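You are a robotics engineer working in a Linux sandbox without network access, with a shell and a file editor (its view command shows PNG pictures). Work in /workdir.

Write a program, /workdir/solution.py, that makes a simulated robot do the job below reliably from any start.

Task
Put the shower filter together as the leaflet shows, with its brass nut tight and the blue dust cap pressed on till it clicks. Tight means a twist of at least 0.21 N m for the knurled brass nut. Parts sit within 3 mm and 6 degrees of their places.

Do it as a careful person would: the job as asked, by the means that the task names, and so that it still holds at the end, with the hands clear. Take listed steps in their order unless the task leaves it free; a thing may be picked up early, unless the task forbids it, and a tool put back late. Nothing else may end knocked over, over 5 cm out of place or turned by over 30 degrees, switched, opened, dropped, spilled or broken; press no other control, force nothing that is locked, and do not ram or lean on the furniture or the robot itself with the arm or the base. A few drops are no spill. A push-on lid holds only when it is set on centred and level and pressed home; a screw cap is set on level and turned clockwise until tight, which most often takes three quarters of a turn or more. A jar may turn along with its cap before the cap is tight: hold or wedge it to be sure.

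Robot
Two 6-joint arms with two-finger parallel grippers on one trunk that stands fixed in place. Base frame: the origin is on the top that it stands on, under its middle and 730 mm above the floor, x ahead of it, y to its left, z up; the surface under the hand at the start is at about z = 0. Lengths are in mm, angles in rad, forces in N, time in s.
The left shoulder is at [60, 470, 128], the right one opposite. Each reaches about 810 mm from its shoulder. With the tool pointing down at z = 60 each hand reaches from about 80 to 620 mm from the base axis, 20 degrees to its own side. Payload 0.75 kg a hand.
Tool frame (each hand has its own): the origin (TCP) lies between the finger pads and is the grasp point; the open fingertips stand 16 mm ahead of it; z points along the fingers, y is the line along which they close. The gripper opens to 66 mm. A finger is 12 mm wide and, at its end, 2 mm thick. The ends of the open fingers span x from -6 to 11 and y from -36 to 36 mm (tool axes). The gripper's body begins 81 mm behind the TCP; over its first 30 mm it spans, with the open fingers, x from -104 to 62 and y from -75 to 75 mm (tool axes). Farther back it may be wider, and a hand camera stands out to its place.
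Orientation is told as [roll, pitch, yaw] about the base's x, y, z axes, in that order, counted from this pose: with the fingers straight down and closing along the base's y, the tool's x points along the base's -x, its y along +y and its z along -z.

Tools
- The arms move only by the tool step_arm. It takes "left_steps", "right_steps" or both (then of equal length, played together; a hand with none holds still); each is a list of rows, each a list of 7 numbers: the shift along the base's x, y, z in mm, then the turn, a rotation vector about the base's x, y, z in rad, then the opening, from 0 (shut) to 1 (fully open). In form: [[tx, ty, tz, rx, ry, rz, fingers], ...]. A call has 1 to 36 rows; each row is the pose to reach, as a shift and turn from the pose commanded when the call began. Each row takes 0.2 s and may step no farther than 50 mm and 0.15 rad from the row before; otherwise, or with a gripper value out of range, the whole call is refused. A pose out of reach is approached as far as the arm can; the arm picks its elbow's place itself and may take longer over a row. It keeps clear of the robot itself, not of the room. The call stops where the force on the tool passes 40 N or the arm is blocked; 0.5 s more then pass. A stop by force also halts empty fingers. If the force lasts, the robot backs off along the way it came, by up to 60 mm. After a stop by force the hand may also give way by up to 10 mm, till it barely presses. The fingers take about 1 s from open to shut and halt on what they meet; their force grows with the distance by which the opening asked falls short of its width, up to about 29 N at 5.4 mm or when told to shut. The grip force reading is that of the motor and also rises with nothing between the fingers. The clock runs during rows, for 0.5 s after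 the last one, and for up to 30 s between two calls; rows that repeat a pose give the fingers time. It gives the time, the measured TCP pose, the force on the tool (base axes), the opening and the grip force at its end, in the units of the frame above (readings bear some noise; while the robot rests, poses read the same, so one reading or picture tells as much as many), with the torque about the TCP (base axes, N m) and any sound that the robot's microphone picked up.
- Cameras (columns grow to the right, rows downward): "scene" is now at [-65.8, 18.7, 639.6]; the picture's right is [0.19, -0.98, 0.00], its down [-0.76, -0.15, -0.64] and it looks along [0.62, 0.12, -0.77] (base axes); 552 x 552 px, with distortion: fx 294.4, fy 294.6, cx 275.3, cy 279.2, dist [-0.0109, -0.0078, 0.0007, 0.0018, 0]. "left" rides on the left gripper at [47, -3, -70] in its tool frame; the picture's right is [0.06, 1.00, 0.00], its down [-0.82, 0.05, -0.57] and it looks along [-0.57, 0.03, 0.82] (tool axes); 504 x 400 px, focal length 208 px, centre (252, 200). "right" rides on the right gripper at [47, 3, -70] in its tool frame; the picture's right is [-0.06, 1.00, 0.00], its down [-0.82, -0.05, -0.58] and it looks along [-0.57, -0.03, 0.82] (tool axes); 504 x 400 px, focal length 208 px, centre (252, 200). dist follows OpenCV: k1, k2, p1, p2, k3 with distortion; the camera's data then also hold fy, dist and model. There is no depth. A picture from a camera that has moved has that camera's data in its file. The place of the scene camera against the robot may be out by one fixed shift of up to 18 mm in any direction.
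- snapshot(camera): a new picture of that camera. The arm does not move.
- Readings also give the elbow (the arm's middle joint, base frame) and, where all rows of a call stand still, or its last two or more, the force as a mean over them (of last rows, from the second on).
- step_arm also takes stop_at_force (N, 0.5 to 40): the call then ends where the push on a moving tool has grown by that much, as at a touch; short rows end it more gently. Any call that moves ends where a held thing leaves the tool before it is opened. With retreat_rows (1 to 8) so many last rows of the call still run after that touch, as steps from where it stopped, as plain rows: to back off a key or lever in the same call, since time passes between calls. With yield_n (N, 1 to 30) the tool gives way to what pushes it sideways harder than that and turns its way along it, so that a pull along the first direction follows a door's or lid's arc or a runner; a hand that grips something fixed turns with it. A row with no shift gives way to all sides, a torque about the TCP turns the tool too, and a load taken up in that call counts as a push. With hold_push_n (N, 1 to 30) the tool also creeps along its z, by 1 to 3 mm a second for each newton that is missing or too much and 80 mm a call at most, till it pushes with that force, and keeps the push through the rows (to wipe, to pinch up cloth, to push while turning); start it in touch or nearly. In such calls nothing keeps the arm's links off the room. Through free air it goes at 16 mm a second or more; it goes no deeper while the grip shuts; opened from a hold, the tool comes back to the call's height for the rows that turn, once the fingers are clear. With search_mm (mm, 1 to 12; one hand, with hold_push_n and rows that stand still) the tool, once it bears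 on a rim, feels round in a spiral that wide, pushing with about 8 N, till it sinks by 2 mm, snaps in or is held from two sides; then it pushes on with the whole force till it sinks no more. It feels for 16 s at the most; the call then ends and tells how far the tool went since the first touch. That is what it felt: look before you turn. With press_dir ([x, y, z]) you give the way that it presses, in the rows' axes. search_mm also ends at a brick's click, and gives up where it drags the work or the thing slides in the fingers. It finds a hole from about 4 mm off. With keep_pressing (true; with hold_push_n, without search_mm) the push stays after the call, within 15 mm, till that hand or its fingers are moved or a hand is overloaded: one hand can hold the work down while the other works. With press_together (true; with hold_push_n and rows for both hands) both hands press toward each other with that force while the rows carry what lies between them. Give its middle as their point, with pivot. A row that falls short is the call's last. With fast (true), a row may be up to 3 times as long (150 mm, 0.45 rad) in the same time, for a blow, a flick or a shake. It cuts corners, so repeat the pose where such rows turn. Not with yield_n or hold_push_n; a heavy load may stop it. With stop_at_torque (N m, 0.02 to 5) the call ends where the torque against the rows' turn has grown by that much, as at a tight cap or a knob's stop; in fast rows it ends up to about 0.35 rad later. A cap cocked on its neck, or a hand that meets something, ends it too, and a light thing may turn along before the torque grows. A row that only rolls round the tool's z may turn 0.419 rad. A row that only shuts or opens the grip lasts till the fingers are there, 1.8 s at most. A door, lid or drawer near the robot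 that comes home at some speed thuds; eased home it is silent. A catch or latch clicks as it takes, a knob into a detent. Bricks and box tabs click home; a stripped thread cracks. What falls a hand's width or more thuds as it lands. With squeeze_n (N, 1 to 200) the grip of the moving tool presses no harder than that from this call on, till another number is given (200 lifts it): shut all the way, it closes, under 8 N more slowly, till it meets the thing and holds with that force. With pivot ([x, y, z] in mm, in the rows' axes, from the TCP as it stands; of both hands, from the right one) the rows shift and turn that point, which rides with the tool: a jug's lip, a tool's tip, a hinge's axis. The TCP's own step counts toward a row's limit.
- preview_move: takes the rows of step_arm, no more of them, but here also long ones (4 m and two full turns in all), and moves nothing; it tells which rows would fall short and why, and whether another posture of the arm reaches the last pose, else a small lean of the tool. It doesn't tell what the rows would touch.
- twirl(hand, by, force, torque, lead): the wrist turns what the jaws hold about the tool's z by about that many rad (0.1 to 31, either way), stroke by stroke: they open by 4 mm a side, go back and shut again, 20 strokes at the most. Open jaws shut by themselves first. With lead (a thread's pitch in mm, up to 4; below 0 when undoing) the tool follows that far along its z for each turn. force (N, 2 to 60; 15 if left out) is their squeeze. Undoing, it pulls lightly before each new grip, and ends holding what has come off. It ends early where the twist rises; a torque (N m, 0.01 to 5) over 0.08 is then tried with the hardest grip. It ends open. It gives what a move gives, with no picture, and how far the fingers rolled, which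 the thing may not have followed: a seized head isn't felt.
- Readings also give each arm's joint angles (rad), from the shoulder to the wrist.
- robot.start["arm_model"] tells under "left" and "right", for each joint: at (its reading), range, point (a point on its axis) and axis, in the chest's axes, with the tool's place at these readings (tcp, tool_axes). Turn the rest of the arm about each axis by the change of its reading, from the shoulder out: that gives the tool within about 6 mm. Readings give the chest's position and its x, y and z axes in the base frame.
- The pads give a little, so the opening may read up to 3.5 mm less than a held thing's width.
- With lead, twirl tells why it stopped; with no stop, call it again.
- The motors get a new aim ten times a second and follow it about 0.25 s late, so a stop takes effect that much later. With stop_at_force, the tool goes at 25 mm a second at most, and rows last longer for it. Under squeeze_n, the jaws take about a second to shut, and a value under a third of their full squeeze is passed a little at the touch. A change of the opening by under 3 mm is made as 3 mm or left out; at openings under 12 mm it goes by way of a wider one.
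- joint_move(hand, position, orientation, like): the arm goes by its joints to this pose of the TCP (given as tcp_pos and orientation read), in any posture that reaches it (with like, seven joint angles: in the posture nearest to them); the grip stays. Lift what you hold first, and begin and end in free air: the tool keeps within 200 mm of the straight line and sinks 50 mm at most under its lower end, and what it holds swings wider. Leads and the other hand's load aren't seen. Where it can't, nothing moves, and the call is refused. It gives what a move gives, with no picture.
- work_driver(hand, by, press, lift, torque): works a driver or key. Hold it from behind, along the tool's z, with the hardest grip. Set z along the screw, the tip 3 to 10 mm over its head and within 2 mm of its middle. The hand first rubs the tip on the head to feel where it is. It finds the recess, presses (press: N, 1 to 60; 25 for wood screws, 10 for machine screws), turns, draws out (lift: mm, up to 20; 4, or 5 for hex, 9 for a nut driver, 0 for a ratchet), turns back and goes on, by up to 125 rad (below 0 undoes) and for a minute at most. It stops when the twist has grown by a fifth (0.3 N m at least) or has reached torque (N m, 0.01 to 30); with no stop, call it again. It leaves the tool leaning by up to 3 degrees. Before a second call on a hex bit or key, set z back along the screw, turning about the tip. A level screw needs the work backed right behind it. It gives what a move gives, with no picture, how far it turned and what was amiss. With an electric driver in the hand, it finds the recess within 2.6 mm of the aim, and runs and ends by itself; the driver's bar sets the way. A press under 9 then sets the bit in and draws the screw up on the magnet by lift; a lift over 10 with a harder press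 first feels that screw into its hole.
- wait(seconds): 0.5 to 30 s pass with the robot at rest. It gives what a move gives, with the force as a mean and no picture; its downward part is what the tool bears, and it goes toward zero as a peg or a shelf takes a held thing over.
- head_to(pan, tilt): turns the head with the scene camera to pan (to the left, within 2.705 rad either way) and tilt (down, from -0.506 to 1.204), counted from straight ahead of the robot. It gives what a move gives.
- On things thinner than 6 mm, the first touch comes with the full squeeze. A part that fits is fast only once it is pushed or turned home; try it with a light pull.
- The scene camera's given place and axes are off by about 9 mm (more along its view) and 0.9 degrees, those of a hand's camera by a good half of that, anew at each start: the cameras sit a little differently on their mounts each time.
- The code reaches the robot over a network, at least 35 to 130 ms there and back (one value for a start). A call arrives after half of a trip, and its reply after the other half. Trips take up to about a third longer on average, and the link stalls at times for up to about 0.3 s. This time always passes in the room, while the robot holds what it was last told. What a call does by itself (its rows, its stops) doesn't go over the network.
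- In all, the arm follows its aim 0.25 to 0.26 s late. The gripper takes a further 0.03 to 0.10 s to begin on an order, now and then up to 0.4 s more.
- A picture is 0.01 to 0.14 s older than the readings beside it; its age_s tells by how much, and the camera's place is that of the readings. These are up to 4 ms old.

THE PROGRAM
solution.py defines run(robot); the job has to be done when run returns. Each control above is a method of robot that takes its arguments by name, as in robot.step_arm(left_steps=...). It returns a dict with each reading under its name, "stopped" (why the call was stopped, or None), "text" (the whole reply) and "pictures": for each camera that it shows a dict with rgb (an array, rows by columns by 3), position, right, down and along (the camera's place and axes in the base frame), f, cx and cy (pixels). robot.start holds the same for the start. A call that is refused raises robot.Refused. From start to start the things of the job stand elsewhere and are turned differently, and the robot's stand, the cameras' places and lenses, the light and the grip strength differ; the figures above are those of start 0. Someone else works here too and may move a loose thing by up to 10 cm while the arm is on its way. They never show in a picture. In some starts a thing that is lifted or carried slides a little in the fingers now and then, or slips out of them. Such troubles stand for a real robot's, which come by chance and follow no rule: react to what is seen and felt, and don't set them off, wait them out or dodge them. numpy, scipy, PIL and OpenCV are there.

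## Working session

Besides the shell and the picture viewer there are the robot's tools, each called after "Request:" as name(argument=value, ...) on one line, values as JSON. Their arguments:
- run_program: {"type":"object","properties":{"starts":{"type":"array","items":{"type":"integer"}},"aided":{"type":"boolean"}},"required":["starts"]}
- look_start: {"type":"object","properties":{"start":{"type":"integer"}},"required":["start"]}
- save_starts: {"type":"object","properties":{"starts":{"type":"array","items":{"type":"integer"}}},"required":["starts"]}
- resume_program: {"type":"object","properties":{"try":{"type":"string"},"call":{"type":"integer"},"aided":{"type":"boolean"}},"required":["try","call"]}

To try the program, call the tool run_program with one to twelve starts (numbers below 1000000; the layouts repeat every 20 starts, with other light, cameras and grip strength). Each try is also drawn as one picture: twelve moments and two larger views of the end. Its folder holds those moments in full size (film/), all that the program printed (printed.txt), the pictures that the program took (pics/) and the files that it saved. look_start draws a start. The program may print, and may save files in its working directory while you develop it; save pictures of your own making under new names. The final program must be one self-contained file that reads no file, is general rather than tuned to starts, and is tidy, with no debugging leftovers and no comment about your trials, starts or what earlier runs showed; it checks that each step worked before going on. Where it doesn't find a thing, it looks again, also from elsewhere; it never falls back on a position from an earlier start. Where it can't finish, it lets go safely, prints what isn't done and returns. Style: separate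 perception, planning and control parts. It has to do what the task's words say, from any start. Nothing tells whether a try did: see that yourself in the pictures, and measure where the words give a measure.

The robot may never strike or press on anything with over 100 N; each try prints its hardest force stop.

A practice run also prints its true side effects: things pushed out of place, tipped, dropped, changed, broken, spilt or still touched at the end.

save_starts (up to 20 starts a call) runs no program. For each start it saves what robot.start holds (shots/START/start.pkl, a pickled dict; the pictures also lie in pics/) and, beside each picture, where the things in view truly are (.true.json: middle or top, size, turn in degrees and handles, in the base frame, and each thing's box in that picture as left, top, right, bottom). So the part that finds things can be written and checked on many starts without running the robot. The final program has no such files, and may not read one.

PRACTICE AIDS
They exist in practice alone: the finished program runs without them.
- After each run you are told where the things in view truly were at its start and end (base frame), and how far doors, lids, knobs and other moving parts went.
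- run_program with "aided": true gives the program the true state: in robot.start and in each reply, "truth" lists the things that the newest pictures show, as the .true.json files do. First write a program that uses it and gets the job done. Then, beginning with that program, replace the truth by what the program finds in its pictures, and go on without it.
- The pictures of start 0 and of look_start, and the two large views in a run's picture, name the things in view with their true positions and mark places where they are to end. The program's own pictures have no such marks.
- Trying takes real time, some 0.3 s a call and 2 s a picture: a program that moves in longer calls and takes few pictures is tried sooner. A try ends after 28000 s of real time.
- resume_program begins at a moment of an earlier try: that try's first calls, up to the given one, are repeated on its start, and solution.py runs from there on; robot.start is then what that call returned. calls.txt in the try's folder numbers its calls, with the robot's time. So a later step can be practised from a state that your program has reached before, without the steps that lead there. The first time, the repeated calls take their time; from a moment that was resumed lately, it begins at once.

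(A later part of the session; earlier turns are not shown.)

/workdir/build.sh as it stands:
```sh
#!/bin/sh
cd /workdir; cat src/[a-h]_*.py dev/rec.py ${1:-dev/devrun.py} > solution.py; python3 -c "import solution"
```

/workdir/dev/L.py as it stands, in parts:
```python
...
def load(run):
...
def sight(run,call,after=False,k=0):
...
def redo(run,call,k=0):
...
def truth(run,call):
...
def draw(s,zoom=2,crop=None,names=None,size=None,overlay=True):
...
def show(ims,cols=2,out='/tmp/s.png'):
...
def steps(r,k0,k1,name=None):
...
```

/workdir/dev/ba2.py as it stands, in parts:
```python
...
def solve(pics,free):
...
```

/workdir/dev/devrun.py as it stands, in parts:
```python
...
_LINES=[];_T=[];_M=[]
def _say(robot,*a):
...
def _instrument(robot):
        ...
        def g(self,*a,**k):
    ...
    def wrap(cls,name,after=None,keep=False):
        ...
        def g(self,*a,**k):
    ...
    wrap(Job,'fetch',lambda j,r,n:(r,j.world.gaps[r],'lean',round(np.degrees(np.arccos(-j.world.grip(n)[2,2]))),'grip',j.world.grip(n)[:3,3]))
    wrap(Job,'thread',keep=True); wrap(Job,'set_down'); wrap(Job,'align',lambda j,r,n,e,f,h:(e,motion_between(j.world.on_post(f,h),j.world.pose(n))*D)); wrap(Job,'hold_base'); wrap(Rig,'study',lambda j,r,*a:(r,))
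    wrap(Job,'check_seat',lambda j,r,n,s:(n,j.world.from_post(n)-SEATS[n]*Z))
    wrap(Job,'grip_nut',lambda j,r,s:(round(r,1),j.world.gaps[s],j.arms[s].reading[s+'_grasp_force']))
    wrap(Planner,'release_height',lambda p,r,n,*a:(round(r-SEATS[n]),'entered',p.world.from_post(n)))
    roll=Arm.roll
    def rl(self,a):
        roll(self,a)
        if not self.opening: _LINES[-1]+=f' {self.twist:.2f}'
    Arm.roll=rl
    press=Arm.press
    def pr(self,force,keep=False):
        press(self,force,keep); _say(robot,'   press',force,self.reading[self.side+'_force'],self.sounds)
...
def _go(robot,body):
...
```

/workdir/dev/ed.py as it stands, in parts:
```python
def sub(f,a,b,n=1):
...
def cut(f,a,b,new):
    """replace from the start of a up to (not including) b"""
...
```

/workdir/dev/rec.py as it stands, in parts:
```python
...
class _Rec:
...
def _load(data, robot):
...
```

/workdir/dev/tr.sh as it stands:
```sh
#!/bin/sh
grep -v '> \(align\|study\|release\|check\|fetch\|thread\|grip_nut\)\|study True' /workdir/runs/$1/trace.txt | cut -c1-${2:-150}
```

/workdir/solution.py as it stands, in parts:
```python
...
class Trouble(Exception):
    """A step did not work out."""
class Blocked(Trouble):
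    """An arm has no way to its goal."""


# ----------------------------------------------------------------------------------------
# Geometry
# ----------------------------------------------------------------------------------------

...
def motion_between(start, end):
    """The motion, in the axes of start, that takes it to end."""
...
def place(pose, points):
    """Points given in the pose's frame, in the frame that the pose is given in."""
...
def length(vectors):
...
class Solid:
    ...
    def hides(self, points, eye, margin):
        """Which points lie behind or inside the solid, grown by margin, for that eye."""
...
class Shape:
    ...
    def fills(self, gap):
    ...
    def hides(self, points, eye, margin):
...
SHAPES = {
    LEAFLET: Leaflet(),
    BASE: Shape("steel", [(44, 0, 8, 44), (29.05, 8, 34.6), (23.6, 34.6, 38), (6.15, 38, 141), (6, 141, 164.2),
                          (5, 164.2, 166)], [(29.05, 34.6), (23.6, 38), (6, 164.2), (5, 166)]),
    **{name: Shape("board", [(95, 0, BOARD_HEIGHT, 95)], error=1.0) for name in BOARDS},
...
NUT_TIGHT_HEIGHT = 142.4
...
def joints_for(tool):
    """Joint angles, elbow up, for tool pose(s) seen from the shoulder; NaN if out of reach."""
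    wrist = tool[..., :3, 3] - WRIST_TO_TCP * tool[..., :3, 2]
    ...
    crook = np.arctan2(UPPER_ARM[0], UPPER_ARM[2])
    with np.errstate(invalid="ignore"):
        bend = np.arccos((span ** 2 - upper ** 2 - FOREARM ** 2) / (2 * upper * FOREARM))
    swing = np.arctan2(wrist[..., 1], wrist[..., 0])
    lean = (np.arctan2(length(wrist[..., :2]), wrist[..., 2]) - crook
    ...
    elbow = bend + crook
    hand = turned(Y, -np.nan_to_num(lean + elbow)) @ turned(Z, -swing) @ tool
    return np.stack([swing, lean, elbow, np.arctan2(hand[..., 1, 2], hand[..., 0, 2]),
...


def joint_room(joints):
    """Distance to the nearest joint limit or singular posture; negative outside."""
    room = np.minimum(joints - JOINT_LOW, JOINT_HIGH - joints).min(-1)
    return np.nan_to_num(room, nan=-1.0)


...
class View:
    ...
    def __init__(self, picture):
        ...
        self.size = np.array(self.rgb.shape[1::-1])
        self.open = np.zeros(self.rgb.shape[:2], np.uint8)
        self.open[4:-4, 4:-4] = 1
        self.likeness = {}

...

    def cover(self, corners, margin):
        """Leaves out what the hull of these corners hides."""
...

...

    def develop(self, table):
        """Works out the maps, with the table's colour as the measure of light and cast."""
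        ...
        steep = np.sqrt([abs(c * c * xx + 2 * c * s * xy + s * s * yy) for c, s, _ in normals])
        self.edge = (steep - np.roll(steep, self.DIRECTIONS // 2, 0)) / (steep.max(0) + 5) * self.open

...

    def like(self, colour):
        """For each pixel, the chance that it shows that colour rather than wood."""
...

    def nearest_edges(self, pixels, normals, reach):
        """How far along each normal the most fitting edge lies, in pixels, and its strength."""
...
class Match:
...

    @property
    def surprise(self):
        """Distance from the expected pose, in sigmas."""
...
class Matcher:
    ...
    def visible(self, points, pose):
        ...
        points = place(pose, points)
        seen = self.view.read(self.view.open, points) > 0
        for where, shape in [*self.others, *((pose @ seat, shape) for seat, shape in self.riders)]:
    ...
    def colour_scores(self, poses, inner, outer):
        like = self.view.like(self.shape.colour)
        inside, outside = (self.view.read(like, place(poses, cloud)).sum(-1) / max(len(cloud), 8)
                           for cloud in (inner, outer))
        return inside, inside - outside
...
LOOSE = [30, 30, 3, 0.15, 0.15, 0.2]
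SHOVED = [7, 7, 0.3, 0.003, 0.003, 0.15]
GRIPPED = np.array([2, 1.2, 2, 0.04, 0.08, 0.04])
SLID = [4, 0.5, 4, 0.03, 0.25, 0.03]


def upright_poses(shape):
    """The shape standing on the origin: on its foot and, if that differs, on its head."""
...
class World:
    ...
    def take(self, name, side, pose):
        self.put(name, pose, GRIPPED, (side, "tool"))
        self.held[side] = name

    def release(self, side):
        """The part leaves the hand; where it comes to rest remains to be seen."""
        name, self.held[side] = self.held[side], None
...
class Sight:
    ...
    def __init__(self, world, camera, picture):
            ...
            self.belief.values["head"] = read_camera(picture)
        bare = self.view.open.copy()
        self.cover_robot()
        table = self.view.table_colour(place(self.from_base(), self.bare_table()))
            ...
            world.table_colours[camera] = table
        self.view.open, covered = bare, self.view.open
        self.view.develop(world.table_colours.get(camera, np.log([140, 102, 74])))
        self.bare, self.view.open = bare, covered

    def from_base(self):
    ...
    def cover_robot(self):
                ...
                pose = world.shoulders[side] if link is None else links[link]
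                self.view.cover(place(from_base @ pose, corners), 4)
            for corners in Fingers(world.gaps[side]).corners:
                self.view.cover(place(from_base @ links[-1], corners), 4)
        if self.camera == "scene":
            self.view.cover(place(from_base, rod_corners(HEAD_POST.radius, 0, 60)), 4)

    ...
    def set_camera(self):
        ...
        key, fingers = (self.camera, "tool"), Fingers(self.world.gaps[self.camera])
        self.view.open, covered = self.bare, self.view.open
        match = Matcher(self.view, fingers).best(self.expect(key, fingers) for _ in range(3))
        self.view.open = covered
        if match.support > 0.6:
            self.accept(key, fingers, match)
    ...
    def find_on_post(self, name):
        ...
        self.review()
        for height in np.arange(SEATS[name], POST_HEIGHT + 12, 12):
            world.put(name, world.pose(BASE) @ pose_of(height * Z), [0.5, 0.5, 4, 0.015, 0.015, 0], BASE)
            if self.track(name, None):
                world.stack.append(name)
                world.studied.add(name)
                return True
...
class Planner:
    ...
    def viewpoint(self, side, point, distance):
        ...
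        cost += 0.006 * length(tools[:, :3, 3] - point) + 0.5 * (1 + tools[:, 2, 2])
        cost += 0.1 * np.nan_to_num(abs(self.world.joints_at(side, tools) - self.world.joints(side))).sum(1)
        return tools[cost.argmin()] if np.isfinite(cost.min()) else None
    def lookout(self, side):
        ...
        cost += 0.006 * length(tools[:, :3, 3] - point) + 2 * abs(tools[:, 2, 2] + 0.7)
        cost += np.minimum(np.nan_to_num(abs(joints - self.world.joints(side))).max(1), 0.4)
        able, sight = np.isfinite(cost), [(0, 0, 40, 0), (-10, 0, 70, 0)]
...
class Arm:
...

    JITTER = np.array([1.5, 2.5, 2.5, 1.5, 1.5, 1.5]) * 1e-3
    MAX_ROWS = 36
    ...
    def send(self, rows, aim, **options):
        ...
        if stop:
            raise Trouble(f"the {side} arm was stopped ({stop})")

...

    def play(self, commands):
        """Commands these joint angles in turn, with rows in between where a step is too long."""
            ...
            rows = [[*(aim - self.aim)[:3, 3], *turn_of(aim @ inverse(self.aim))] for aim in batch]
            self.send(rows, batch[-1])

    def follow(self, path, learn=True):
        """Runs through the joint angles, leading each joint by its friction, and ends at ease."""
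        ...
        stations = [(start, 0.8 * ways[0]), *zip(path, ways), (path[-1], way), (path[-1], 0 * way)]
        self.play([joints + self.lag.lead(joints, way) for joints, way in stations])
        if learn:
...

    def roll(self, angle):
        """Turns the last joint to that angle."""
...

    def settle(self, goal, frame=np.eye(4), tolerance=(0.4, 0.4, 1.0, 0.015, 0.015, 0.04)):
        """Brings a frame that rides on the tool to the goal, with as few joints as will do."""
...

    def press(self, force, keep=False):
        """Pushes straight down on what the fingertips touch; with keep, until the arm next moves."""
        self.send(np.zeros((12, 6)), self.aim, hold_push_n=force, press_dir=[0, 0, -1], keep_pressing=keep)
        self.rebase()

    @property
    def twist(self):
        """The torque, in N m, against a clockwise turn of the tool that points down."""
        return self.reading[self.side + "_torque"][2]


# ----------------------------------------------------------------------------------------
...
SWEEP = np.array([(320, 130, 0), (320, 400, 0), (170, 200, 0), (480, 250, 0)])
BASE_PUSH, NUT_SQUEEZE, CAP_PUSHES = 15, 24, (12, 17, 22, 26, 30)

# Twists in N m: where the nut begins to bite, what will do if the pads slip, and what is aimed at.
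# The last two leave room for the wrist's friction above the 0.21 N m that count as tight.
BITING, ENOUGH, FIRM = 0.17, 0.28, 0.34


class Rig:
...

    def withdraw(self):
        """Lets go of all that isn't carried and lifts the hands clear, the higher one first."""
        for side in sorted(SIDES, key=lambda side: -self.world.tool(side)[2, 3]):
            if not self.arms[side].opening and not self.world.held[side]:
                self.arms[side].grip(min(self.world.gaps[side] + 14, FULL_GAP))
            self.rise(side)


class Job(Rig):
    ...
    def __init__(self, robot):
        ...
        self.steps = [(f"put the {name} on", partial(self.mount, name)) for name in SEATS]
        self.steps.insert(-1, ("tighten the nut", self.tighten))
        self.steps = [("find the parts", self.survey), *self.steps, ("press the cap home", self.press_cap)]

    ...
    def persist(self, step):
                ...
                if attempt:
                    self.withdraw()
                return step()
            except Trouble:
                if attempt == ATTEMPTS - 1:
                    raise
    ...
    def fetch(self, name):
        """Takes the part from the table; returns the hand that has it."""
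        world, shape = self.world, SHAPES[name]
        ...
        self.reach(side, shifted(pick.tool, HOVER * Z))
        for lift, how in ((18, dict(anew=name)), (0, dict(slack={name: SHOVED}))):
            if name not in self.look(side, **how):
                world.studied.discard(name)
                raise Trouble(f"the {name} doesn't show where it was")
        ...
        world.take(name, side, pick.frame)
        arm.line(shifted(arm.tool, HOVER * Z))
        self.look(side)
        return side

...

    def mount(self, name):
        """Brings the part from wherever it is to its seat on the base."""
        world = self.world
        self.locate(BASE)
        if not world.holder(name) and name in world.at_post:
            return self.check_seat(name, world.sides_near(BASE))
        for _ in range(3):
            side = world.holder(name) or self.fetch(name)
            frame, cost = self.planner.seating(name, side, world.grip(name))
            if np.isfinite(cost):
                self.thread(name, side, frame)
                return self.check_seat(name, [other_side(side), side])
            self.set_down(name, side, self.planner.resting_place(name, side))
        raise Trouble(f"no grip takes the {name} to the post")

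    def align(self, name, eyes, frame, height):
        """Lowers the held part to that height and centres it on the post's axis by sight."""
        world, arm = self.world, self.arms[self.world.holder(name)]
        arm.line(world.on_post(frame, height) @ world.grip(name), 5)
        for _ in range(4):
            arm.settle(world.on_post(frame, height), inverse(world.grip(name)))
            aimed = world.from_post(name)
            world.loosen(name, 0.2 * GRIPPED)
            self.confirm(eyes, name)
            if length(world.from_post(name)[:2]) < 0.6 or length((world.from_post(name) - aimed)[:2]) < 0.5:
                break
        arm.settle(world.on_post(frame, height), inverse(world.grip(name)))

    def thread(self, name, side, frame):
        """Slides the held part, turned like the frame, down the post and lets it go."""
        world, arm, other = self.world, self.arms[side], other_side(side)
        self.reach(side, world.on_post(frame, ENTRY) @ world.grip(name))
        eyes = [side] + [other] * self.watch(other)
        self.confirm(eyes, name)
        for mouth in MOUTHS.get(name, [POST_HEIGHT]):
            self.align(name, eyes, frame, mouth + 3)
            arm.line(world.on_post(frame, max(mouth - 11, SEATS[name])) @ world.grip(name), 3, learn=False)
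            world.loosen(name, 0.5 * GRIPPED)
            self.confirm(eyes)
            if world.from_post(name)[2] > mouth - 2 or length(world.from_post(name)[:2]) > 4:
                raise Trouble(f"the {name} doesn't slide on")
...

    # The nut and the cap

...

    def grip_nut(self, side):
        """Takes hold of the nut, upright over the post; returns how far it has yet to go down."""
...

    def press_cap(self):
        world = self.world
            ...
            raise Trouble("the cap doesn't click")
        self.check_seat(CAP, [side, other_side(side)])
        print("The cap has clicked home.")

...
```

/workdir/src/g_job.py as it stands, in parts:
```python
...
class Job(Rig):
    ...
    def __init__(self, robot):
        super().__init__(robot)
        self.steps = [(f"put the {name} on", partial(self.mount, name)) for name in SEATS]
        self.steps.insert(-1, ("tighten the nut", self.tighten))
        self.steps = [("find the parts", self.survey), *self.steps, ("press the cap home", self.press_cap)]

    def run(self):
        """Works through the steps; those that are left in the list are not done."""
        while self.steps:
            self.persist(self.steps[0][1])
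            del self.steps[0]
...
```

```bash
cd /workdir/dev; cat > q.py <<'E'
from L import *
from scipy.optimize import least_squares
D=[]
def st(r,s):
    sh=pose_of([60,470 if s=='left' else -470,128]); T=inverse(sh)@read_tool(r,s); q=joints_for(T); tool,M=joint_motions(q); J=adjoint(pose_of(-tool[:3,3]))@M; J[:3]/=1000
    return T,q,J,J.T@np.r_[r[s+'_force'],r[s+'_torque']]
for run in ('022_start0','022_start2','022_start3'):
    L=[e for e in pickle.load(open(f'/workdir/runs/{run}/log.pkl','rb')) if e[0]!='note']
    for i,(nm,kw,r) in enumerate(L):
        if nm=='step_arm' and kw.get('hold_push_n') and not L[i-1][1].get('hold_push_n'):
            s='left' if 'left_steps' in kw else 'right'
            p=[x[2] for x in L[:i] if s+'_force' in x[2]][-1]
            D.append((st(p,s),st(r,s),r[s+'_force']))
def res(x):
    K=np.exp(x[:6]); out=[]
    for (a,b,_),d in zip(D,x[6:]):
        qc=joints_for(shifted(a[0],-d*Z))-a[3]/K
        out+=list((K*(b[1]-qc)-b[3])/(np.array([.2,.5,.5,.15,.15,.05])+K*.002))
    return np.array(out)
f=least_squares(res,np.r_[np.log([100,265,227,20,37,10]),[20]*len(D)],loss='soft_l1')
print(np.exp(f.x[:6]),f.x[6:]); print(res(f.x).reshape(-1,6).round(1))
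for a,b,F in D:
    C=(b[2]/np.exp(f.x[:6]))@b[2].T; g=np.linalg.solve(C[:3,:3],Z); print(b[1],F,g/g[2]*F[2],unit(C[:3,2]),C[2,2]*1e3)
E
OMP_NUM_THREADS=1 python3 q.py
```

```text
[255.29 175.6  804.06  80.52 205.23  13.3 ] [36.27 10.94 25.34 18.07 19.04 22.15 21.22 21.16 20.81 21.55]
[[ 0.1 -0.9  1.  -0.7 -0.9 -0.5]
 [ 0.2  4.6  1.1  0.1  1.1  0. ]
 [-1.   2.8 -0.6  0.7  1.1  0. ]
 [ 0.2 -0.4 -0.9 -0.6 -0.9 -1.7]
 [ 1.5 -0.5  0.5 -0.1  0.7 -0.5]
 [-0.7  1.1 -0.6 -0.1  0.4  0.6]
 [ 0.2  0.2 -0.6  0.8 -1.5  0.6]
 [ 0.2 -1.4 -1.4  0.1  0.4 -0.4]
 [ 0.7 -0.   0.3  0.6 -1.8  0.3]
 [-0.7 -0.3 -1.  -0.1  1.1 -0. ]]
[ 1.43  0.7   1.47 -1.33  0.56  1.74] [-1.2, -3.8, 17.5] [-13.8 -37.6  17.5] [0.05 0.2  0.98] 2.40686407689893
[-1.02  0.15  1.52  0.07  1.46 -0.04] [3.1, -3.7, 18.7] [ 1.19 -2.98 18.7 ] [0.01 0.06 1.  ] 1.0393290221289153
[ 1.44  0.81  1.27 -1.12  1.    1.84] [-4.2, -11.0, 17.5] [-12.11 -26.25  17.5 ] [0.09 0.22 0.97] 2.253052181492774
[ 1.03  0.4   2.06  1.52  0.76 -2.2 ] [-4.1, -5.9, 17.0] [ -3.56 -22.89  17.  ] [0.11 0.29 0.95] 1.3678874421854035
[ 1.03  0.39  2.07  1.56  0.74 -2.2 ] [-4.1, -6.3, 17.4] [ -4.12 -24.2   17.4 ] [0.11 0.28 0.95] 1.3834083088705666
[ 1.08  0.34  2.2   1.91  0.59 -2.35] [-4.7, -4.3, 19.0] [ -6.08 -30.18  19.  ] [0.1  0.29 0.95] 1.3854085486116792
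[ 1.07  0.34  2.2   1.91  0.59 -2.35] [-5.2, -6.2, 20.5] [ -6.66 -32.46  20.5 ] [0.1  0.29 0.95] 1.3826395956682822
[ 1.08  0.34  2.2   1.9   0.59 -2.35] [-4.6, -4.3, 15.7] [ -5.09 -24.89  15.7 ] [0.1  0.29 0.95] 1.384807272362495
[ 1.08  0.33  2.21  1.95  0.57 -2.36] [-4.7, -5.7, 20.0] [ -6.84 -31.96  20.  ] [0.1  0.29 0.95] 1.3816240581867285
[ 1.09  0.33  2.22  1.98  0.56 -2.38] [-4.2, -5.5, 18.5] [ -6.47 -29.81  18.5 ] [0.1  0.29 0.95] 1.3864910437396314
```

```bash
cd /workdir/dev; cp -r ../src /workdir/dev/src_022; cat ed.py; cat > e1.py <<'E'
from ed import *
sub('b','''[(44, 0, 8, 44), (29.05, 8, 34.6), (23.6, 34.6, 38), (6.15, 38, 141), (6, 141, 164.2),
                          (5, 164.2, 166)], [(29.05, 34.6), (23.6, 38), (6, 164.2), (5, 166)]),''',
'''[(44, 3.9, 8, 44), (30.2, 8, 33), (23.8, 33, 37.9), (6.2, 38, 141), (5.4, 141, 166)],
                [(29.1, 34.7), (23.8, 37.9), (6, 164.2), (5, 166)]),''')
sub('c','''seen from the shoulder; NaN if out of reach."""''','''seen from the shoulder; a stretched arm if out of reach."""''')
sub('c','''    with np.errstate(invalid="ignore"):
        bend = np.arccos((span ** 2 - upper ** 2 - FOREARM ** 2) / (2 * upper * FOREARM))
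''','''    bend = np.arccos(np.clip((span ** 2 - upper ** 2 - FOREARM ** 2) / (2 * upper * FOREARM), -1, 1))
''')
sub('c','-np.nan_to_num(lean + elbow)','-lean - elbow')
sub('c','''    room = np.minimum(joints - JOINT_LOW, JOINT_HIGH - joints).min(-1)
    return np.nan_to_num(room, nan=-1.0)
''','''    return np.minimum(joints - JOINT_LOW, JOINT_HIGH - joints).min(-1)


def dipped(joints, depth):
    """The joint angles once the shoulder alone has lowered the tool by that much."""
    return joints + np.eye(6)[1] * depth / length(link_poses(joints)[-1][:2, 3])
''')
sub('e','np.nan_to_num(abs(self.world.joints_at(side, tools) - self.world.joints(side))).sum(1)','abs(self.world.joints_at(side, tools) - self.world.joints(side)).sum(1)')
sub('e','np.nan_to_num(abs(joints - self.world.joints(side))).max(1)','abs(joints - self.world.joints(side)).max(1)')
# depth-aware cover
sub('d','''        self.open = np.zeros(self.rgb.shape[:2], np.uint8)
        self.open[4:-4, 4:-4] = 1
''','''        self.free = np.full(self.rgb.shape[:2], -np.inf, np.float32)    # how far each pixel sees past the robot
        self.free[4:-4, 4:-4] = np.inf
''')
cut('d','    def cover(self','    def develop','''    def shows(self, points):
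        return self.read(self.free, points) > points[..., 2]

    def cover(self, corners, margin=4):
        """Leaves out what the hull of these corners hides."""
        points = np.linspace(corners[:, None], corners[None], 8).reshape(-1, 3)
        points = points[points[:, 2] > 8]
        if len(points):
            hull = cv2.convexHull(np.rint(self.project(points)).astype(np.int32))
            mask = cv2.fillConvexPoly(np.zeros(self.free.shape, np.uint8), hull, 1)
            mask = cv2.polylines(mask, [hull], True, 1, 2 * margin + 1) > 0
            self.free[mask] = np.minimum(self.free[mask], points[:, 2].min())

    def uncover(self):
        self.free[self.free > 0] = np.inf

    def table_colour(self, points):
        """Colour of the wood among these points of the table, or None if too little shows."""
        colours = np.log(self.read(self.smooth, points[self.shows(points)]) + 6)
        wood = colours[colours[:, 0] - colours[:, 2] > 0.2]
        return np.median(wood, axis=0) if len(wood) > 60 else None

''')
sub('d','(steep.max(0) + 5) * self.open','(steep.max(0) + 5) * (self.free > 0)')
cut('d','    def like(self','    def nearest_edges','''    def like(self, colour, points):
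        """For each point, the chance that it shows, and in that colour rather than as wood."""
        if colour not in self.likeness:
            own = self.density(colour)
            rest = self.density("table") if colour == "board" else self.wood
            self.likeness[colour] = np.stack([own / (own + rest + 5), self.free], -1)
        chance, free = np.moveaxis(self.read(self.likeness[colour], points), -1, 0)
        return chance * (free > points[..., 2])

''')
sub('d','self.view.read(self.view.open, points) > 0','self.view.shows(points)')
sub('d','''        like = self.view.like(self.shape.colour)
        inside, outside = (self.view.read(like, place(poses, cloud)).sum(-1) / max(len(cloud), 8)
''','''        inside, outside = (self.view.like(self.shape.colour, place(poses, cloud)).sum(-1) / max(len(cloud), 8)
''')
sub('d','''        bare = self.view.open.copy()
''','')
sub('d','''        self.view.open, covered = bare, self.view.open
''','')
sub('d','''        self.bare, self.view.open = bare, covered
''','')
sub('d','''        self.view.open, covered = self.bare, self.view.open
''','''        self.view.uncover()
''')
sub('d','''        self.view.open = covered
''','')
sub('d','place(from_base @ pose, corners), 4)','place(from_base @ pose, corners))')
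sub('d','place(from_base @ links[-1], corners), 4)','place(from_base @ links[-1], corners))')
sub('d','rod_corners(HEAD_POST.radius, 0, 60)), 4)','rod_corners(HEAD_POST.radius, 0, 60)))')
sub('d','''SHOVED = [''','''JOLTED = [1.5, 1.5, 0, 0, 0, 0.03]
SHOVED = [''')
sub('d','''SLID = [4, 0.5, 4, 0.03, 0.25, 0.03]
''','''SLID = [4, 0.5, 4, 0.03, 0.25, 0.03]
THREADED = [0.5, 0.5, 4, 0.015, 0.015, 0]
COCKED = [2.5, 2.5, 3, 0.2, 0.2, 0]
''')
sub('d','''        self.held[side] = name

''','''        self.held[side] = name
        self.at_post.discard(name)

''')
sub('d','''        for height in np.arange(SEATS[name], POST_HEIGHT + 12, 12):
            world.put(name, world.pose(BASE) @ pose_of(height * Z), [0.5, 0.5, 4, 0.015, 0.015, 0], BASE)
            if self.track(name, None):
                world.stack.append(name)
''','''        places = [(height, THREADED) for height in np.arange(SEATS[name], POST_HEIGHT, 12)]
        for height, sigma in [*places, (POST_HEIGHT - 1, COCKED)]:
            world.put(name, world.pose(BASE) @ pose_of(height * Z), sigma, BASE)
            if self.track(name, None):
''')
# control
sub('f','np.array([1.5, 2.5, 2.5, 1.5, 1.5, 1.5])','np.array([1.5, 4, 5, 1.5, 1.5, 1.5])')
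sub('f','''            raise Trouble(f"the {side} arm was stopped ({stop})")''','''            raise Stopped(f"the {side} arm was stopped ({stop})")''')
sub('a','''    """An arm has no way to its goal."""
''','''    """An arm has no way to its goal."""


class Stopped(Trouble):
    """A move was cut short."""
''')
sub('f','def play(self, commands):','def play(self, commands, **options):')
sub('f','self.send(rows, batch[-1])','self.send(rows, batch[-1], **options)')
sub('f','def follow(self, path, learn=True):','def follow(self, path, learn=True, **options):')
sub('f','for joints, way in stations])','for joints, way in stations], **options)')
cut('f','    def roll(self','    def settle','''    def dip(self, depth):
        """Lowers the tool by the shoulder alone, so that no other joint's friction sways it."""
        count = int(abs(depth) / 3) + 1
        self.follow(np.linspace(self.joints, dipped(self.joints, depth), count + 1)[1:], learn=False)

    def roll(self, angle, step=0.14, **options):
        """Turns the last joint to that angle."""
        count = int(abs(angle - self.joints[5]) / step) + 1
        self.follow(np.linspace(self.joints, [*self.joints[:5], angle], count + 1)[1:], learn=False, **options)

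    def wring(self, angle, torque, step=0.14):
        """Rolls to that angle, but only until the twist has grown by torque; tells whether it did."""
        try:
            self.roll(angle, step, stop_at_torque=torque)
        except Stopped:
            if "torque" not in str(self.reading["stopped"]):
                raise
            return True
        return False

''')
cut('f','    def press(self','    @property\n    def twist','''    def press(self, force, keep=False):
        """Pushes down on what the fingertips touch; with keep, until the arm next moves.

        The shoulder gives most, so a push along its arc is one that doesn't shove sideways.
        """
        before, after = (link_poses(dipped(self.joints, depth))[-1][:3, 3] for depth in (0, 1))
        self.send(np.zeros((12, 6)), self.aim, hold_push_n=force, press_dir=unit(after - before).tolist(),
                  keep_pressing=keep)
        self.rebase()

''')
# job
sub('g','''BASE_PUSH, NUT_SQUEEZE, CAP_PUSHES = 15, 24, (12, 17, 22, 26, 30)

# Twists in N m: where the nut begins to bite, what will do if the pads slip, and what is aimed at.
# The last two leave room for the wrist's friction above the 0.21 N m that count as tight.
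BITING, ENOUGH, FIRM = 0.17, 0.28, 0.34
''','''NUDGES = 1.1 * np.array([0 * X, 0 * X, X, -X, Y, -Y])      # aims beside the post's axis, for one try each
BASE_PUSH, HARDEST_GRIP, CAP_PUSHES = 18, 200, (12, 17, 22, 26, 30)

# Twists in N m: where the nut begins to bite, and what it is pulled to, well past the 0.21 that count as tight.
BITING, TIGHT = 0.17, 0.28
''')
sub('g','''        self.steps.insert(-1, ("tighten the nut", self.tighten))
''','''        self.steps[-1:-1] = [("tighten the nut", self.tighten), ("let go of the nut", self.stand_clear)]
''')
sub('g','''        self.withdraw()
        self.park(*SIDES)

    # Taking''','''        self.withdraw()
        self.park(*self.from_above())

    # Taking''')
sub('g','''    def withdraw(self):
        """Lets go of all that isn't carried and lifts the hands clear, the higher one first."""
        for side in sorted(SIDES, key=lambda side: -self.world.tool(side)[2, 3]):
''','''    def from_above(self):
        return sorted(SIDES, key=lambda side: -self.world.tool(side)[2, 3])

    def withdraw(self):
        """Lets go of all that isn't carried and lifts the hands clear, the higher one first."""
        for side in self.from_above():
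''')
sub('g','''"""Takes the part from the table; returns the hand that has it."""''','''"""Takes the part from the table, or off the post; returns the hand that has it."""''')
sub('g','''        for lift, how in ((18, dict(anew=name)), (0, dict(slack={name: SHOVED}))):
            if name not in self.look(side, **how):
''','''        on_table = world.belief.parents[name] is None
        for lift, anew in ((18, name if on_table else None), (0, None)):
            if name not in self.look(side, anew, {name: SHOVED}):
''')
sub('g','''        arm.line(shifted(arm.tool, HOVER * Z))
        self.look(side)
        return side''','''        self.rise(side)
        self.look(side)
        return side''')
cut('g','    def mount(self','    # The nut and the cap','''    def mount(self, name):
        """Brings the part from wherever it is to its seat on the base."""
        world = self.world
        self.locate(BASE)
        if name in world.at_post and self.seated(name, world.sides_near(BASE)):
            return
        for _ in range(3):
            side = world.holder(name) or self.fetch(name)
            frame, cost = self.planner.seating(name, side, world.grip(name))
            if np.isfinite(cost):
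                self.thread(name, side, frame)
                if not self.seated(name, [other_side(side), side]):
                    raise Trouble(f"the {name} doesn't sit on its seat")
                return
            self.set_down(name, side, self.planner.resting_place(name, side))
        raise Trouble(f"no grip takes the {name} to the post")

    def align(self, name, eyes, frame, mouth, nudge):
        """Brings the held part by sight to where a dip of the shoulder takes it into the mouth."""
        world, arm = self.world, self.arms[self.world.holder(name)]

        def poised(least, most):
            entering = world.joints_at(arm.side, world.on_post(frame, mouth) @ pose_of(nudge) @ world.grip(name))
            gap = np.clip(world.from_post(name)[2] - mouth, least, most)
            return world.links_at(arm.side, dipped(entering, -gap))[-1] @ inverse(world.grip(name))

        if world.from_post(name)[2] > mouth + 20:
            arm.line(poised(7, 7) @ world.grip(name), 5)
        for _ in range(5):
            arm.settle(poised(4, 7), inverse(world.grip(name)), (0.3, 0.3, 2, 0.02, 0.02, 0.15))
            world.loosen(name, 0.2 * GRIPPED)
            self.confirm(eyes, name)
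            if length((poised(0, 20) - world.pose(name))[:2, 3]) < 0.55:
                return

    def enter(self, name, eyes, frame, mouth):
        """Takes the held part over a mouth; where it bears on the rim, lifts it and aims anew."""
        world, arm = self.world, self.arms[self.world.holder(name)]
        inside = (mouth + max(mouth - 8, SEATS[name])) / 2
        for nudge in NUDGES:
            self.align(name, eyes, frame, mouth, nudge)
            arm.dip(world.from_post(name)[2] - inside + 5)
            world.loosen(name, 0.5 * GRIPPED)
            self.confirm(eyes)
            if world.from_post(name)[2] < inside and length(world.from_post(name)[:2]) < 3:
                return
            arm.dip(world.from_post(name)[2] - mouth - 6)
            world.loosen(name, 0.5 * GRIPPED)
            world.loosen(BASE, JOLTED)
            self.confirm(eyes, name)
        raise Trouble(f"the {name} doesn't slide on")

    def thread(self, name, side, frame):
        """Slides the held part, turned like the frame, down the post and lets it go."""
        world, arm, other = self.world, self.arms[side], other_side(side)
        self.reach(side, world.on_post(frame, ENTRY) @ world.grip(name))
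        eyes = [other] * self.watch(other) + [side]
        self.confirm(eyes, name)
        if not np.isfinite(self.planner.seating(name, side, world.grip(name))[1]):
            raise Trouble(f"the {name} has slid too far in the fingers")
        for mouth in MOUTHS.get(name, [POST_HEIGHT]):
            self.enter(name, eyes, frame, mouth)
        height = self.planner.release_height(name, side, frame)
        if height < world.from_post(name)[2] - 1.5:
            arm.line(world.on_post(frame, height) @ world.grip(name), learn=False)
        world.release(side)
        arm.grip(open_gap(SHAPES[name]))
        self.rise(side)

    def seated(self, name, sides):
        """Looks with one hand after the other; tells whether the part is seen to sit on its seat."""
        world = self.world
        world.loosen(BASE, JOLTED)
        for side in sides:
            if (self.watch(side) and world.snapshot(side).find_on_post(name)
                    and world.from_post(name)[2] < SEATS[name] + 2.2):
                world.stack.append(name)
                return True
            self.park(side)
        return False

''')
cut('g','    def grip_nut(self','    def press_cap','''    def grip_nut(self, side, aside):
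        """Takes hold of the nut, that far along the pads from the wrist's axis; returns its way left to go."""
        world, arm = self.world, self.arms[side]
        for _ in range(3):
            world.loosen(BASE, JOLTED)
            world.loosen(NUT, [0, 0, 2, 0, 0, 0])
            self.confirm([side], NUT)
            height = max(world.from_post(NUT)[2], NUT_TIGHT_HEIGHT)
            goal = world.on_post(arm.tool @ TOOL_DOWN, height + NUT_GRIP) @ TOOL_DOWN @ pose_of(-aside * X)
            if length((goal - arm.tool)[:3, 3]) < 6:
                break
            arm.line(goal, 4)
        arm.settle(goal, tolerance=(0.45, 0.45, 1.1, 0.015, 0.015, 1))
        arm.grip(0, HARDEST_GRIP)
        if not SHAPES[NUT].fills(world.gaps[side]):
            raise Trouble("the fingers missed the nut")
        return height - NUT_TIGHT_HEIGHT

    def spin_nut(self, side, last):
        """One long stroke, near the seat in small steps; tells whether the nut bit on the way."""
        arm = self.arms[side]
        near_seat = self.grip_nut(side, 0.7) < 2.2
        start, count = arm.tool, 1 + near_seat * int((last - arm.joints[5]) / 0.25)
        for angle in np.linspace(arm.joints[5], last, count + 1)[1:]:
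            if arm.wring(angle, BITING) or arm.twist > BITING or length((arm.tool - start)[:2, 3]) > 2.5:
                return True
        return False

    def screw_down(self, side, first, last):
        """Turns the nut until it takes the full twist.

        Under load the nut rolls along the pads, so once it bites the strokes are short and
        take it in the pads' middle.
        """
        arm, biting = self.arms[side], False
        for _ in range(int(12 * 2 * np.pi / (last - first)) + 10):
            if not biting:
                biting = self.spin_nut(side, last)
            else:
                way_left = self.grip_nut(side, PAD[0])
                if arm.wring(arm.joints[5] + 0.35, TIGHT, 0.04):
                    if way_left > 2.2:
                        raise Trouble(f"the nut sticks {way_left:.0f} mm above its seat")
                    return
                biting = arm.twist > 0.7 * BITING
            arm.grip(NUT_GAP)
            if not biting or arm.joints[5] > last - 0.35:
                arm.roll(first)
        raise Trouble("the nut doesn't get tight")

    def tighten(self):
        world = self.world
        self.locate(BASE)
        side = self.planner.turning()
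        self.hold_base(other_side(side))
        first, last = self.planner.stroke(side)
        self.arms[side].grip(NUT_GAP)
        above = world.joints_at(side, world.pose(BASE) @ pose_of((SEATS[NUT] + NUT_GRIP + 12) * Z) @ TOOL_DOWN)
        self.go(side, np.r_[above[:5], first])
        self.screw_down(side, first, last)
        print(f"The nut is tight: it took {TIGHT} N m and still bears {self.arms[side].twist:.2f}.")

''')
sub('g','''        self.check_seat(CAP, [side, other_side(side)])
''','''        if not self.seated(CAP, [side, other_side(side)]):
            raise Trouble("the cap doesn't sit on its seat")
''')
E
python3 e1.py; cd ..; python3 - <<'E'
s=open('dev/devrun.py').read()
s=s.replace("lambda j,r,n,e,f,h:(e,motion_between(j.world.on_post(f,h),j.world.pose(n))*D))","lambda j,r,n,e,f,h,g:(len(e),g[:2],motion_between(j.world.on_post(f,h),j.world.pose(n))*D)); wrap(Job,'enter',lambda j,r,n,*a:(j.world.from_post(n),))")
s=s.replace("wrap(Job,'check_seat',lambda j,r,n,s:(n,j.world.from_post(n)-SEATS[n]*Z))","wrap(Job,'seated',lambda j,r,n,s:(n,r,j.world.from_post(n)-SEATS[n]*Z))")
s=s.replace("lambda j,r,s:(round(r,1),j","lambda j,r,s,a:(a,round(r,1),j")
s=s.replace("lambda p,r,n,*a:(round(r-SEATS[n]),'entered',p.world.from_post(n)))","lambda p,r,n,*a:(round(r-SEATS[n]),))")
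s=s.replace("""    def rl(self,a):
        roll(self,a)
        if not self.opening: _LINES[-1]+=f' {self.twist:.2f}'
""","""    def rl(self,*a,**k):
        try: roll(self,*a,**k)
        finally:
            if not self.opening: _LINES[-1]+=f' {self.twist:.2f}'
""")
open('dev/devrun.py','w').write(s)
E
cat > dev/resume.py <<'E'
# usage: resume.py run label -> builds solution.py that loads the state and goes on with the job's steps
import sys,pickle,base64,zlib,glob
run,label=sys.argv[1:3]
st=pickle.load(open(f'/workdir/runs/{run}/states.pkl','rb'))
if label not in st: print(list(st));sys.exit()
calls,data=st[label]
s=''.join(open(f).read() for f in sorted(glob.glob('/workdir/src/[a-h]_*.py')))+open('/workdir/dev/rec.py').read()+open('/workdir/dev/devrun.py').read()
s+=f'''
_STATE={base64.b64encode(zlib.compress(data))!r}
def run(robot):
    robot=_Rec(robot);robot.calls={calls}
    def body():
        job=_load(_zl.decompress(_b64.b64decode(_STATE)),robot)
        {sys.argv[3] if len(sys.argv)>3 else 'job.run(); job.persist(job.stand_clear)'}
    _go(robot,body)
'''
open('/workdir/solution.py','w').write(s);print('resume',run,'call',calls)
E
sed -i "s/align\\\\|study\\\\|release\\\\|check/align\\\\|study\\\\|release\\\\|seated\\\\|enter/" dev/tr.sh; cat dev/tr.sh; ./build.sh; grep -n "view.open\|check_seat" src/*.py
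```

```text
def sub(f,a,b,n=1):
    f='/workdir/'+f if '/' in f else __import__('glob').glob(f'/workdir/src/{f}_*.py')[0]
    s=open(f).read(); assert a in s,(f,a); assert n!=1 or s.count(a)==1,(f,a,'twice'); open(f,'w').write(s.replace(a,b))
def cut(f,a,b,new):
    """replace from the start of a up to (not including) b"""
    f='/workdir/'+f if '/' in f else __import__('glob').glob(f'/workdir/src/{f}_*.py')[0]
    s=open(f).read(); i=s.index(a); j=s.index(b,i+1) if b else len(s); open(f,'w').write(s[:i]+new+s[j:])
#!/bin/sh
grep -v '> \(align\|study\|release\|seated\|enter\|fetch\|thread\|grip_nut\)\|study True' /workdir/runs/$1/trace.txt | cut -c1-${2:-150}
```

```bash
cd /workdir/dev; cat > e2.py <<'E'
from ed import *
sub('g','''        if not np.isfinite(self.planner.seating(name, side, world.grip(name))[1]):
            raise Trouble(f"the {name} has slid too far in the fingers")
''','')
sub('g','''        for _ in range(5):
            arm.settle(poised''','''        for _ in range(5):
            if length(motion_between(poised(4, 7), world.pose(name))[3:5]) > 0.13:
                raise Trouble(f"the {name} has slid in the fingers")
            arm.settle(poised''')
sub('g','''        self.steps = [(f"put the {name} on", partial(self.mount, name)) for name in SEATS]
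        self.steps[-1:-1] = [("tighten the nut", self.tighten), ("let go of the nut", self.stand_clear)]
        self.steps = [("find the parts", self.survey), *self.steps, ("press the cap home", self.press_cap)]
''','''        self.steps = [("find the parts", self.survey),
                      *((f"put the {name} on", partial(self.mount, name)) for name in SEATS if name != CAP),
                      ("tighten the nut", self.tighten),
                      ("let go of the nut", self.stand_clear),
                      ("press the cap on", self.press_cap)]
''')
sub('g','''        world = self.world
        self.locate(BASE)
        side, tool = self.planner.pressing()''','''        world = self.world
        self.mount(CAP)
        side, tool = self.planner.pressing()''')
sub('g','''            if (self.watch(side) and world.snapshot(side).find_on_post(name)
                    and world.from_post(name)[2] < SEATS[name] + 2.2):
                world.stack.append(name)
                return True
''','''            if self.watch(side) and world.snapshot(side).find_on_post(name):
                above = world.from_post(name)[2] - SEATS[name]
                if above < 2.2:
                    world.stack.append(name)
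                if not 2.2 <= above < 6:
                    return name in world.stack
''')
E
python3 e2.py; cd ..; ./build.sh; cd dev; cat > q.py <<'E'
from L import *
import time
for run,k in (('022_start3',589),('022_start3',217),('022_start2',41),('022_start2',42),('022_start1',263)):
    t=time.time(); s,r,r0=redo(run,k); print(run,k,r,r0,s.world.pose(BASE)[:3,3],world(run,k).pose(BASE)[:3,3],round(time.time()-t,2))
ims=[]
for run in ('022_start1','022_start0','022_start2','022_start3'):
  C,Sg=load(run)
  for k in Sg:
    if Sg[k][0][1]=='find_on_post':
        s,r,r0=redo(run,k); n=Sg[k][0][2][0]; print(run[-1],k,n[:6],r,r0,s.world.from_post(n)-SEATS[n]*Z,round(world(run,k,1).from_post(n)[2]-SEATS[n],1))
        if run[-1]=='1' and n==NUT: ims.append(draw(s,5,(s.world.pose(BASE)[:3,3]+150*Z,55)))
show(ims)
E
OMP_NUM_THREADS=1 python3 q.py
```

```text
022_start3 589 {'filter base', 'chrome top', 'brass nut', 'other board'} {'chrome top', 'filter base', 'other board'} [151.61   6.8    0.19] [151.62   6.59   0.18] 0.81
022_start3 217 {'brass nut', 'filter base', 'clear sleeve'} {'filter base', 'brass nut', 'clear sleeve'} [145.8    3.19  -0.29] [146.98   3.63  -0.15] 0.53
022_start2 41 {'orange cartridge', 'filter base', 'sieve disc', 'leaflet'} {'orange cartridge', 'filter base', 'sieve disc', 'leaflet'} [327.3   73.27   0.07] [328.41  73.25   0.05] 0.84
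022_start2 42 {'filter base', 'sieve disc', 'leaflet'} {'filter base', 'sieve disc', 'leaflet'} [327.36  68.55  -0.02] [327.28  73.2    0.07] 0.53
022_start1 263 {'filter base', 'chrome top', 'clear sleeve', 'leaflet'} {'chrome top', 'clear sleeve', 'leaflet'} [338.    15.03  -0.42] [338.    14.95  -0.43] 0.97
1 73 sieve  True True [0.41 0.06 0.81] 0.8
1 113 white  True True [-0.12  0.68  0.49] 0.7
1 150 black  True True [-0.33  0.06  0.46] 0.5
1 187 orange True True [ 0.28 -0.1   0.62] 0.3
1 394 clear  True True [ 0.57 -0.2  -0.53] -1.4
1 424 chrome True True [ 0.01 -0.02 -0.84] -1.5
1 471 brass  False False [-0.   0.  12.7] 24.0
1 475 brass  True False [0.74 0.87 8.83] 24.0
0 50 sieve  True True [-0.23  0.33  0.31] 0.7
0 78 white  True True [-0.1   0.13  0.04] 0.1
0 105 black  True True [ 0.21 -0.22  0.2 ] -0.8
0 134 orange True True [ 0.38 -0.17  0.19] 0.2
0 221 clear  True True [ 0.76  0.27 -0.35] 0.1
0 256 chrome True True [ 0.06  0.03 -0.01] -0.3
0 291 brass  True True [-0.04 -0.    0.41] 0.0
0 473 blue c True True [ 0.19 -0.01  0.41] 0.1
0 492 blue c True True [-0.18  0.06 -0.65] -0.7
2 97 sieve  True True [0.36 0.07 0.86] -1.8
2 135 white  True True [0.02 0.23 0.13] -0.1
2 168 black  True True [ 0.37  0.01 -0.19] -1.6
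2 209 orange True True [0.32 0.02 0.15] -0.9
2 287 clear  True True [-0.22  0.22 -0.46] -0.9
2 321 chrome True True [ 0.59 -0.17 -0.19] -0.2
2 357 brass  True True [-0.3   0.09  0.15] -0.4
3 56 sieve  True True [0.16 0.18 1.13] -1.5
3 89 white  True True [-0.11  0.09  0.92] -0.2
3 121 black  True True [0.04 0.07 0.22] -1.4
3 156 orange True True [ 0.37  0.18 -0.03] -1.0
3 282 clear  True True [ 0.79  0.13 -0.5 ] -0.6
3 324 chrome True True [-0.12  0.03 -0.28] -0.8
3 363 brass  True True [0.17 0.11 0.01] -0.0
```

View /tmp/s.png

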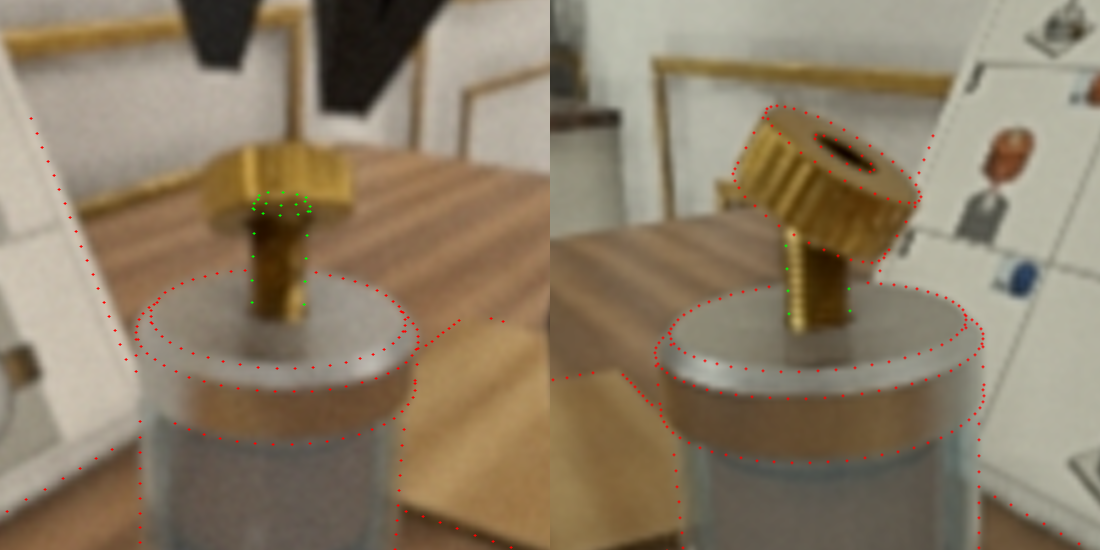

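```bash
cd /workdir/dev; cat > q.py <<'E'
from L import *
run='022_start2'
for k in (42,50):
    s=sight(run,k); s.track(LEAFLET,None); mt=s.matcher(BASE); sh=SHAPES[BASE]
    m=mt.best([s.expect(BASE,sh) for _ in range(2)]); print('tight',m.worth,m.support,m.score,m.surprise,motion_between(m.expected,m.pose)*[1,1,1,1e3,1e3,1e3],np.sqrt(np.diag(m.covariance))*[1,1,1,1e3,1e3,1e3])
    root=adjoint(sh.pivot(s.belief.values[BASE]))*SHOVED
    m2=mt.best([Match(m.expected,m.covariance+root@root.T,.08) for _ in range(3)]); print('slack',m2.worth,m2.support,m2.score,m2.surprise,motion_between(m.expected,m2.pose)*[1,1,1,1e3,1e3,1e3])
    m=s.expect(BASE,sh); m.pose=m2.pose; mt.refine(m); print('tight2',m.worth,m.support,m.score,m.surprise,motion_between(m.expected,m.pose)*[1,1,1,1e3,1e3,1e3])
C,Sg=load(run)
for k in sorted(Sg)[:16]:
    w=world(run,k,1); print(k,Sg[k][0][0],Sg[k][0][1],Sg[k][0][4] if len(Sg[k])==1 else '',w.pose(BASE)[:3,3] if BASE in w.located else None,truth(run,k).get(BASE,{}).get('centre'))
E
OMP_NUM_THREADS=1 python3 q.py
```

```text
tight 1.3025891016128397 0.7041733115497878 0.99925655 2.2080331842563137 [ 0.45 -2.97 -1.96 -5.81 -1.68 -6.34] [1.57 1.76 1.3  5.15 3.45 7.07]
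slack 1.322213510524496 0.814808460475755 1.0067205 1.0913873107699257 [  0.11  -5.34  -0.34  -1.99  -3.58 -12.29]
tight2 1.302897384254647 0.7032250413706239 0.99958754 2.197786893418452 [ 0.46 -2.98 -1.95 -5.85 -1.57 -6.4 ]
tight 1.2047896252789139 0.7556373752702719 0.9741938 3.8369633015295834 [-0.49 -3.65 -1.   -3.   -0.39 -5.35] [0.99 1.15 0.48 4.23 3.34 6.23]
slack 1.3279346290144847 0.8235217670565881 1.0050174 0.9404070555728601 [ -0.77  -5.38  -0.04  -1.59  -2.14 -12.94]
tight2 1.2077820381261462 0.7637131271914935 0.9760825 3.875010055022106 [-0.48 -3.72 -1.   -3.   -0.11 -5.46]
3 scene find  None [376.0, 46.0, 83.0]
5 left review {'leaflet'} [380.4   27.34   0.  ] [322.0, 77.0, 83.0]
8 right review {'leaflet'} [380.94  29.49   0.  ] [322.0, 77.0, 83.0]
11 scene find True [326.97  62.21  -0.  ] [322.0, 77.0, 83.0]
13 left review {'filter base', 'leaflet'} [327.64  72.23  -0.02] [322.0, 77.0, 83.0]
15 left review {'other board', 'orange cartridge', 'sieve disc'} [328.81  72.42  -0.01] [322.0, 77.0, 83.0]
17 left review {'other board', 'sieve disc', 'white cartridge', 'orange cartridge', 'filter base', 'leaflet'} [330.83  71.7    0.06] [322.0, 77.0, 83.0]
19 left review {'other board', 'sieve disc', 'white cartridge', 'orange cartridge', 'black cartridge', 'leaflet'} [330.83  71.84   0.06] [322.0, 77.0, 83.0]
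22 right review {'filter base', 'white cartridge', 'leaflet'} [328.    72.99   0.08] [322.0, 77.0, 83.0]
24 right review {'board', 'clear sleeve'} [328.3   73.61   0.08] [322.0, 77.0, 83.0]
26 right review {'board', 'brass nut', 'filter base', 'chrome top', 'leaflet'} [328.28  73.62   0.06] [322.0, 77.0, 83.0]
28 right review {'blue cap', 'brass nut', 'board', 'chrome top', 'clear sleeve', 'leaflet'} [328.22  73.44   0.  ] [322.0, 77.0, 83.0]
32 left review {'other board', 'sieve disc'} [328.34  73.26   0.04] [322.0, 77.0, 83.0]
34 left review {'sieve disc'} [328.42  73.25   0.05] [322.0, 77.0, 83.0]
38 left review {'sieve disc'} [328.41  73.25   0.05] [322.0, 77.0, 83.0]
41 left review {'sieve disc', 'filter base', 'orange cartridge', 'leaflet'} [327.28  73.2    0.07] [322.0, 77.0, 83.0]
```

```bash
cd /workdir/dev; cat > q.py <<'E'
import pickle,glob,re,collections
c=collections.Counter()
for f in sorted(glob.glob('/workdir/runs/*/log.pkl')):
    try: L=pickle.load(open(f,'rb'))
    except Exception as e: continue
    for n,k,r in L:
        if r and r.get('stopped'): c[(n,tuple(x for x in k if 'steps' not in x),re.sub(r'\d+','#',str(r['stopped']))[:230])]+=1
for k,v in c.items(): print(v,k)
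E
python3 q.py; du -sh ../runs; df -h /workdir | tail -1
```

```text
1.7G	../runs
/dev/vda        252G  3.3G   78G   5% /Traceback (most recent call last):
  File "/workdir/dev/q.py", line 6, in <module>
    for n,k,r in L:
        ^^^^^
ValueError: too many values to unpack (expected 3)
```

```bash
cd /workdir/dev; sed -i 's/    for n,k,r in L:/    for n,k,r in (e for e in L if len(e)==3):/' q.py; python3 q.py
```

```text
6 ('step_arm', (), 'stopped in row # (left hand): the held thing left the tool; the commanded pose is now the measured one')
1 ('step_arm', (), 'stopped in row # (left hand): the force on the tool passed its limit at # N (the readings are from after the stop); the commanded pose is now the measured one')
1 ('twirl', ('hand', 'by', 'force', 'torque', 'lead'), 'the arm has no room for the strokes')
1 ('twirl', ('hand', 'by', 'force', 'torque', 'lead'), 'the grip shut on nothing')
1 ('step_arm', ('stop_at_torque',), 'stopped in row # (right hand): the torque grew by the amount asked; the commanded pose is now the measured one')
1 ('step_arm', ('hold_push_n',), 'stopped in row # (right hand): the force on the tool passed its limit at # N (the readings are from after the stop); the commanded pose is now the measured one')
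1 ('step_arm', (), 'stopped in row # (right hand): the held thing left the tool; the commanded pose is now the measured one')
```

```bash
cd /workdir; python3 - <<'E'
s=open('dev/devrun.py').read()
s=s.replace("    press=Arm.press\n","""    loosen=World.loosen
    def lo(self,name,sigma):
        if sigma is SHOVED or sigma is SLID: _say(robot,'   slack',name)
        loosen(self,name,sigma)
    World.loosen=lo
    press=Arm.press
""")
s=s.replace("            if not self.opening: _LINES[-1]+=f' {self.twist:.2f}'","            if not self.opening: _LINES[-1]+=f' {self.twist:.2f}'+'!'*bool(self.reading['stopped'])")
open('dev/devrun.py','w').write(s)
E
./build.sh; python3 -m pyflakes solution.py 2>/dev/null | head
```

```text
(no output)
```

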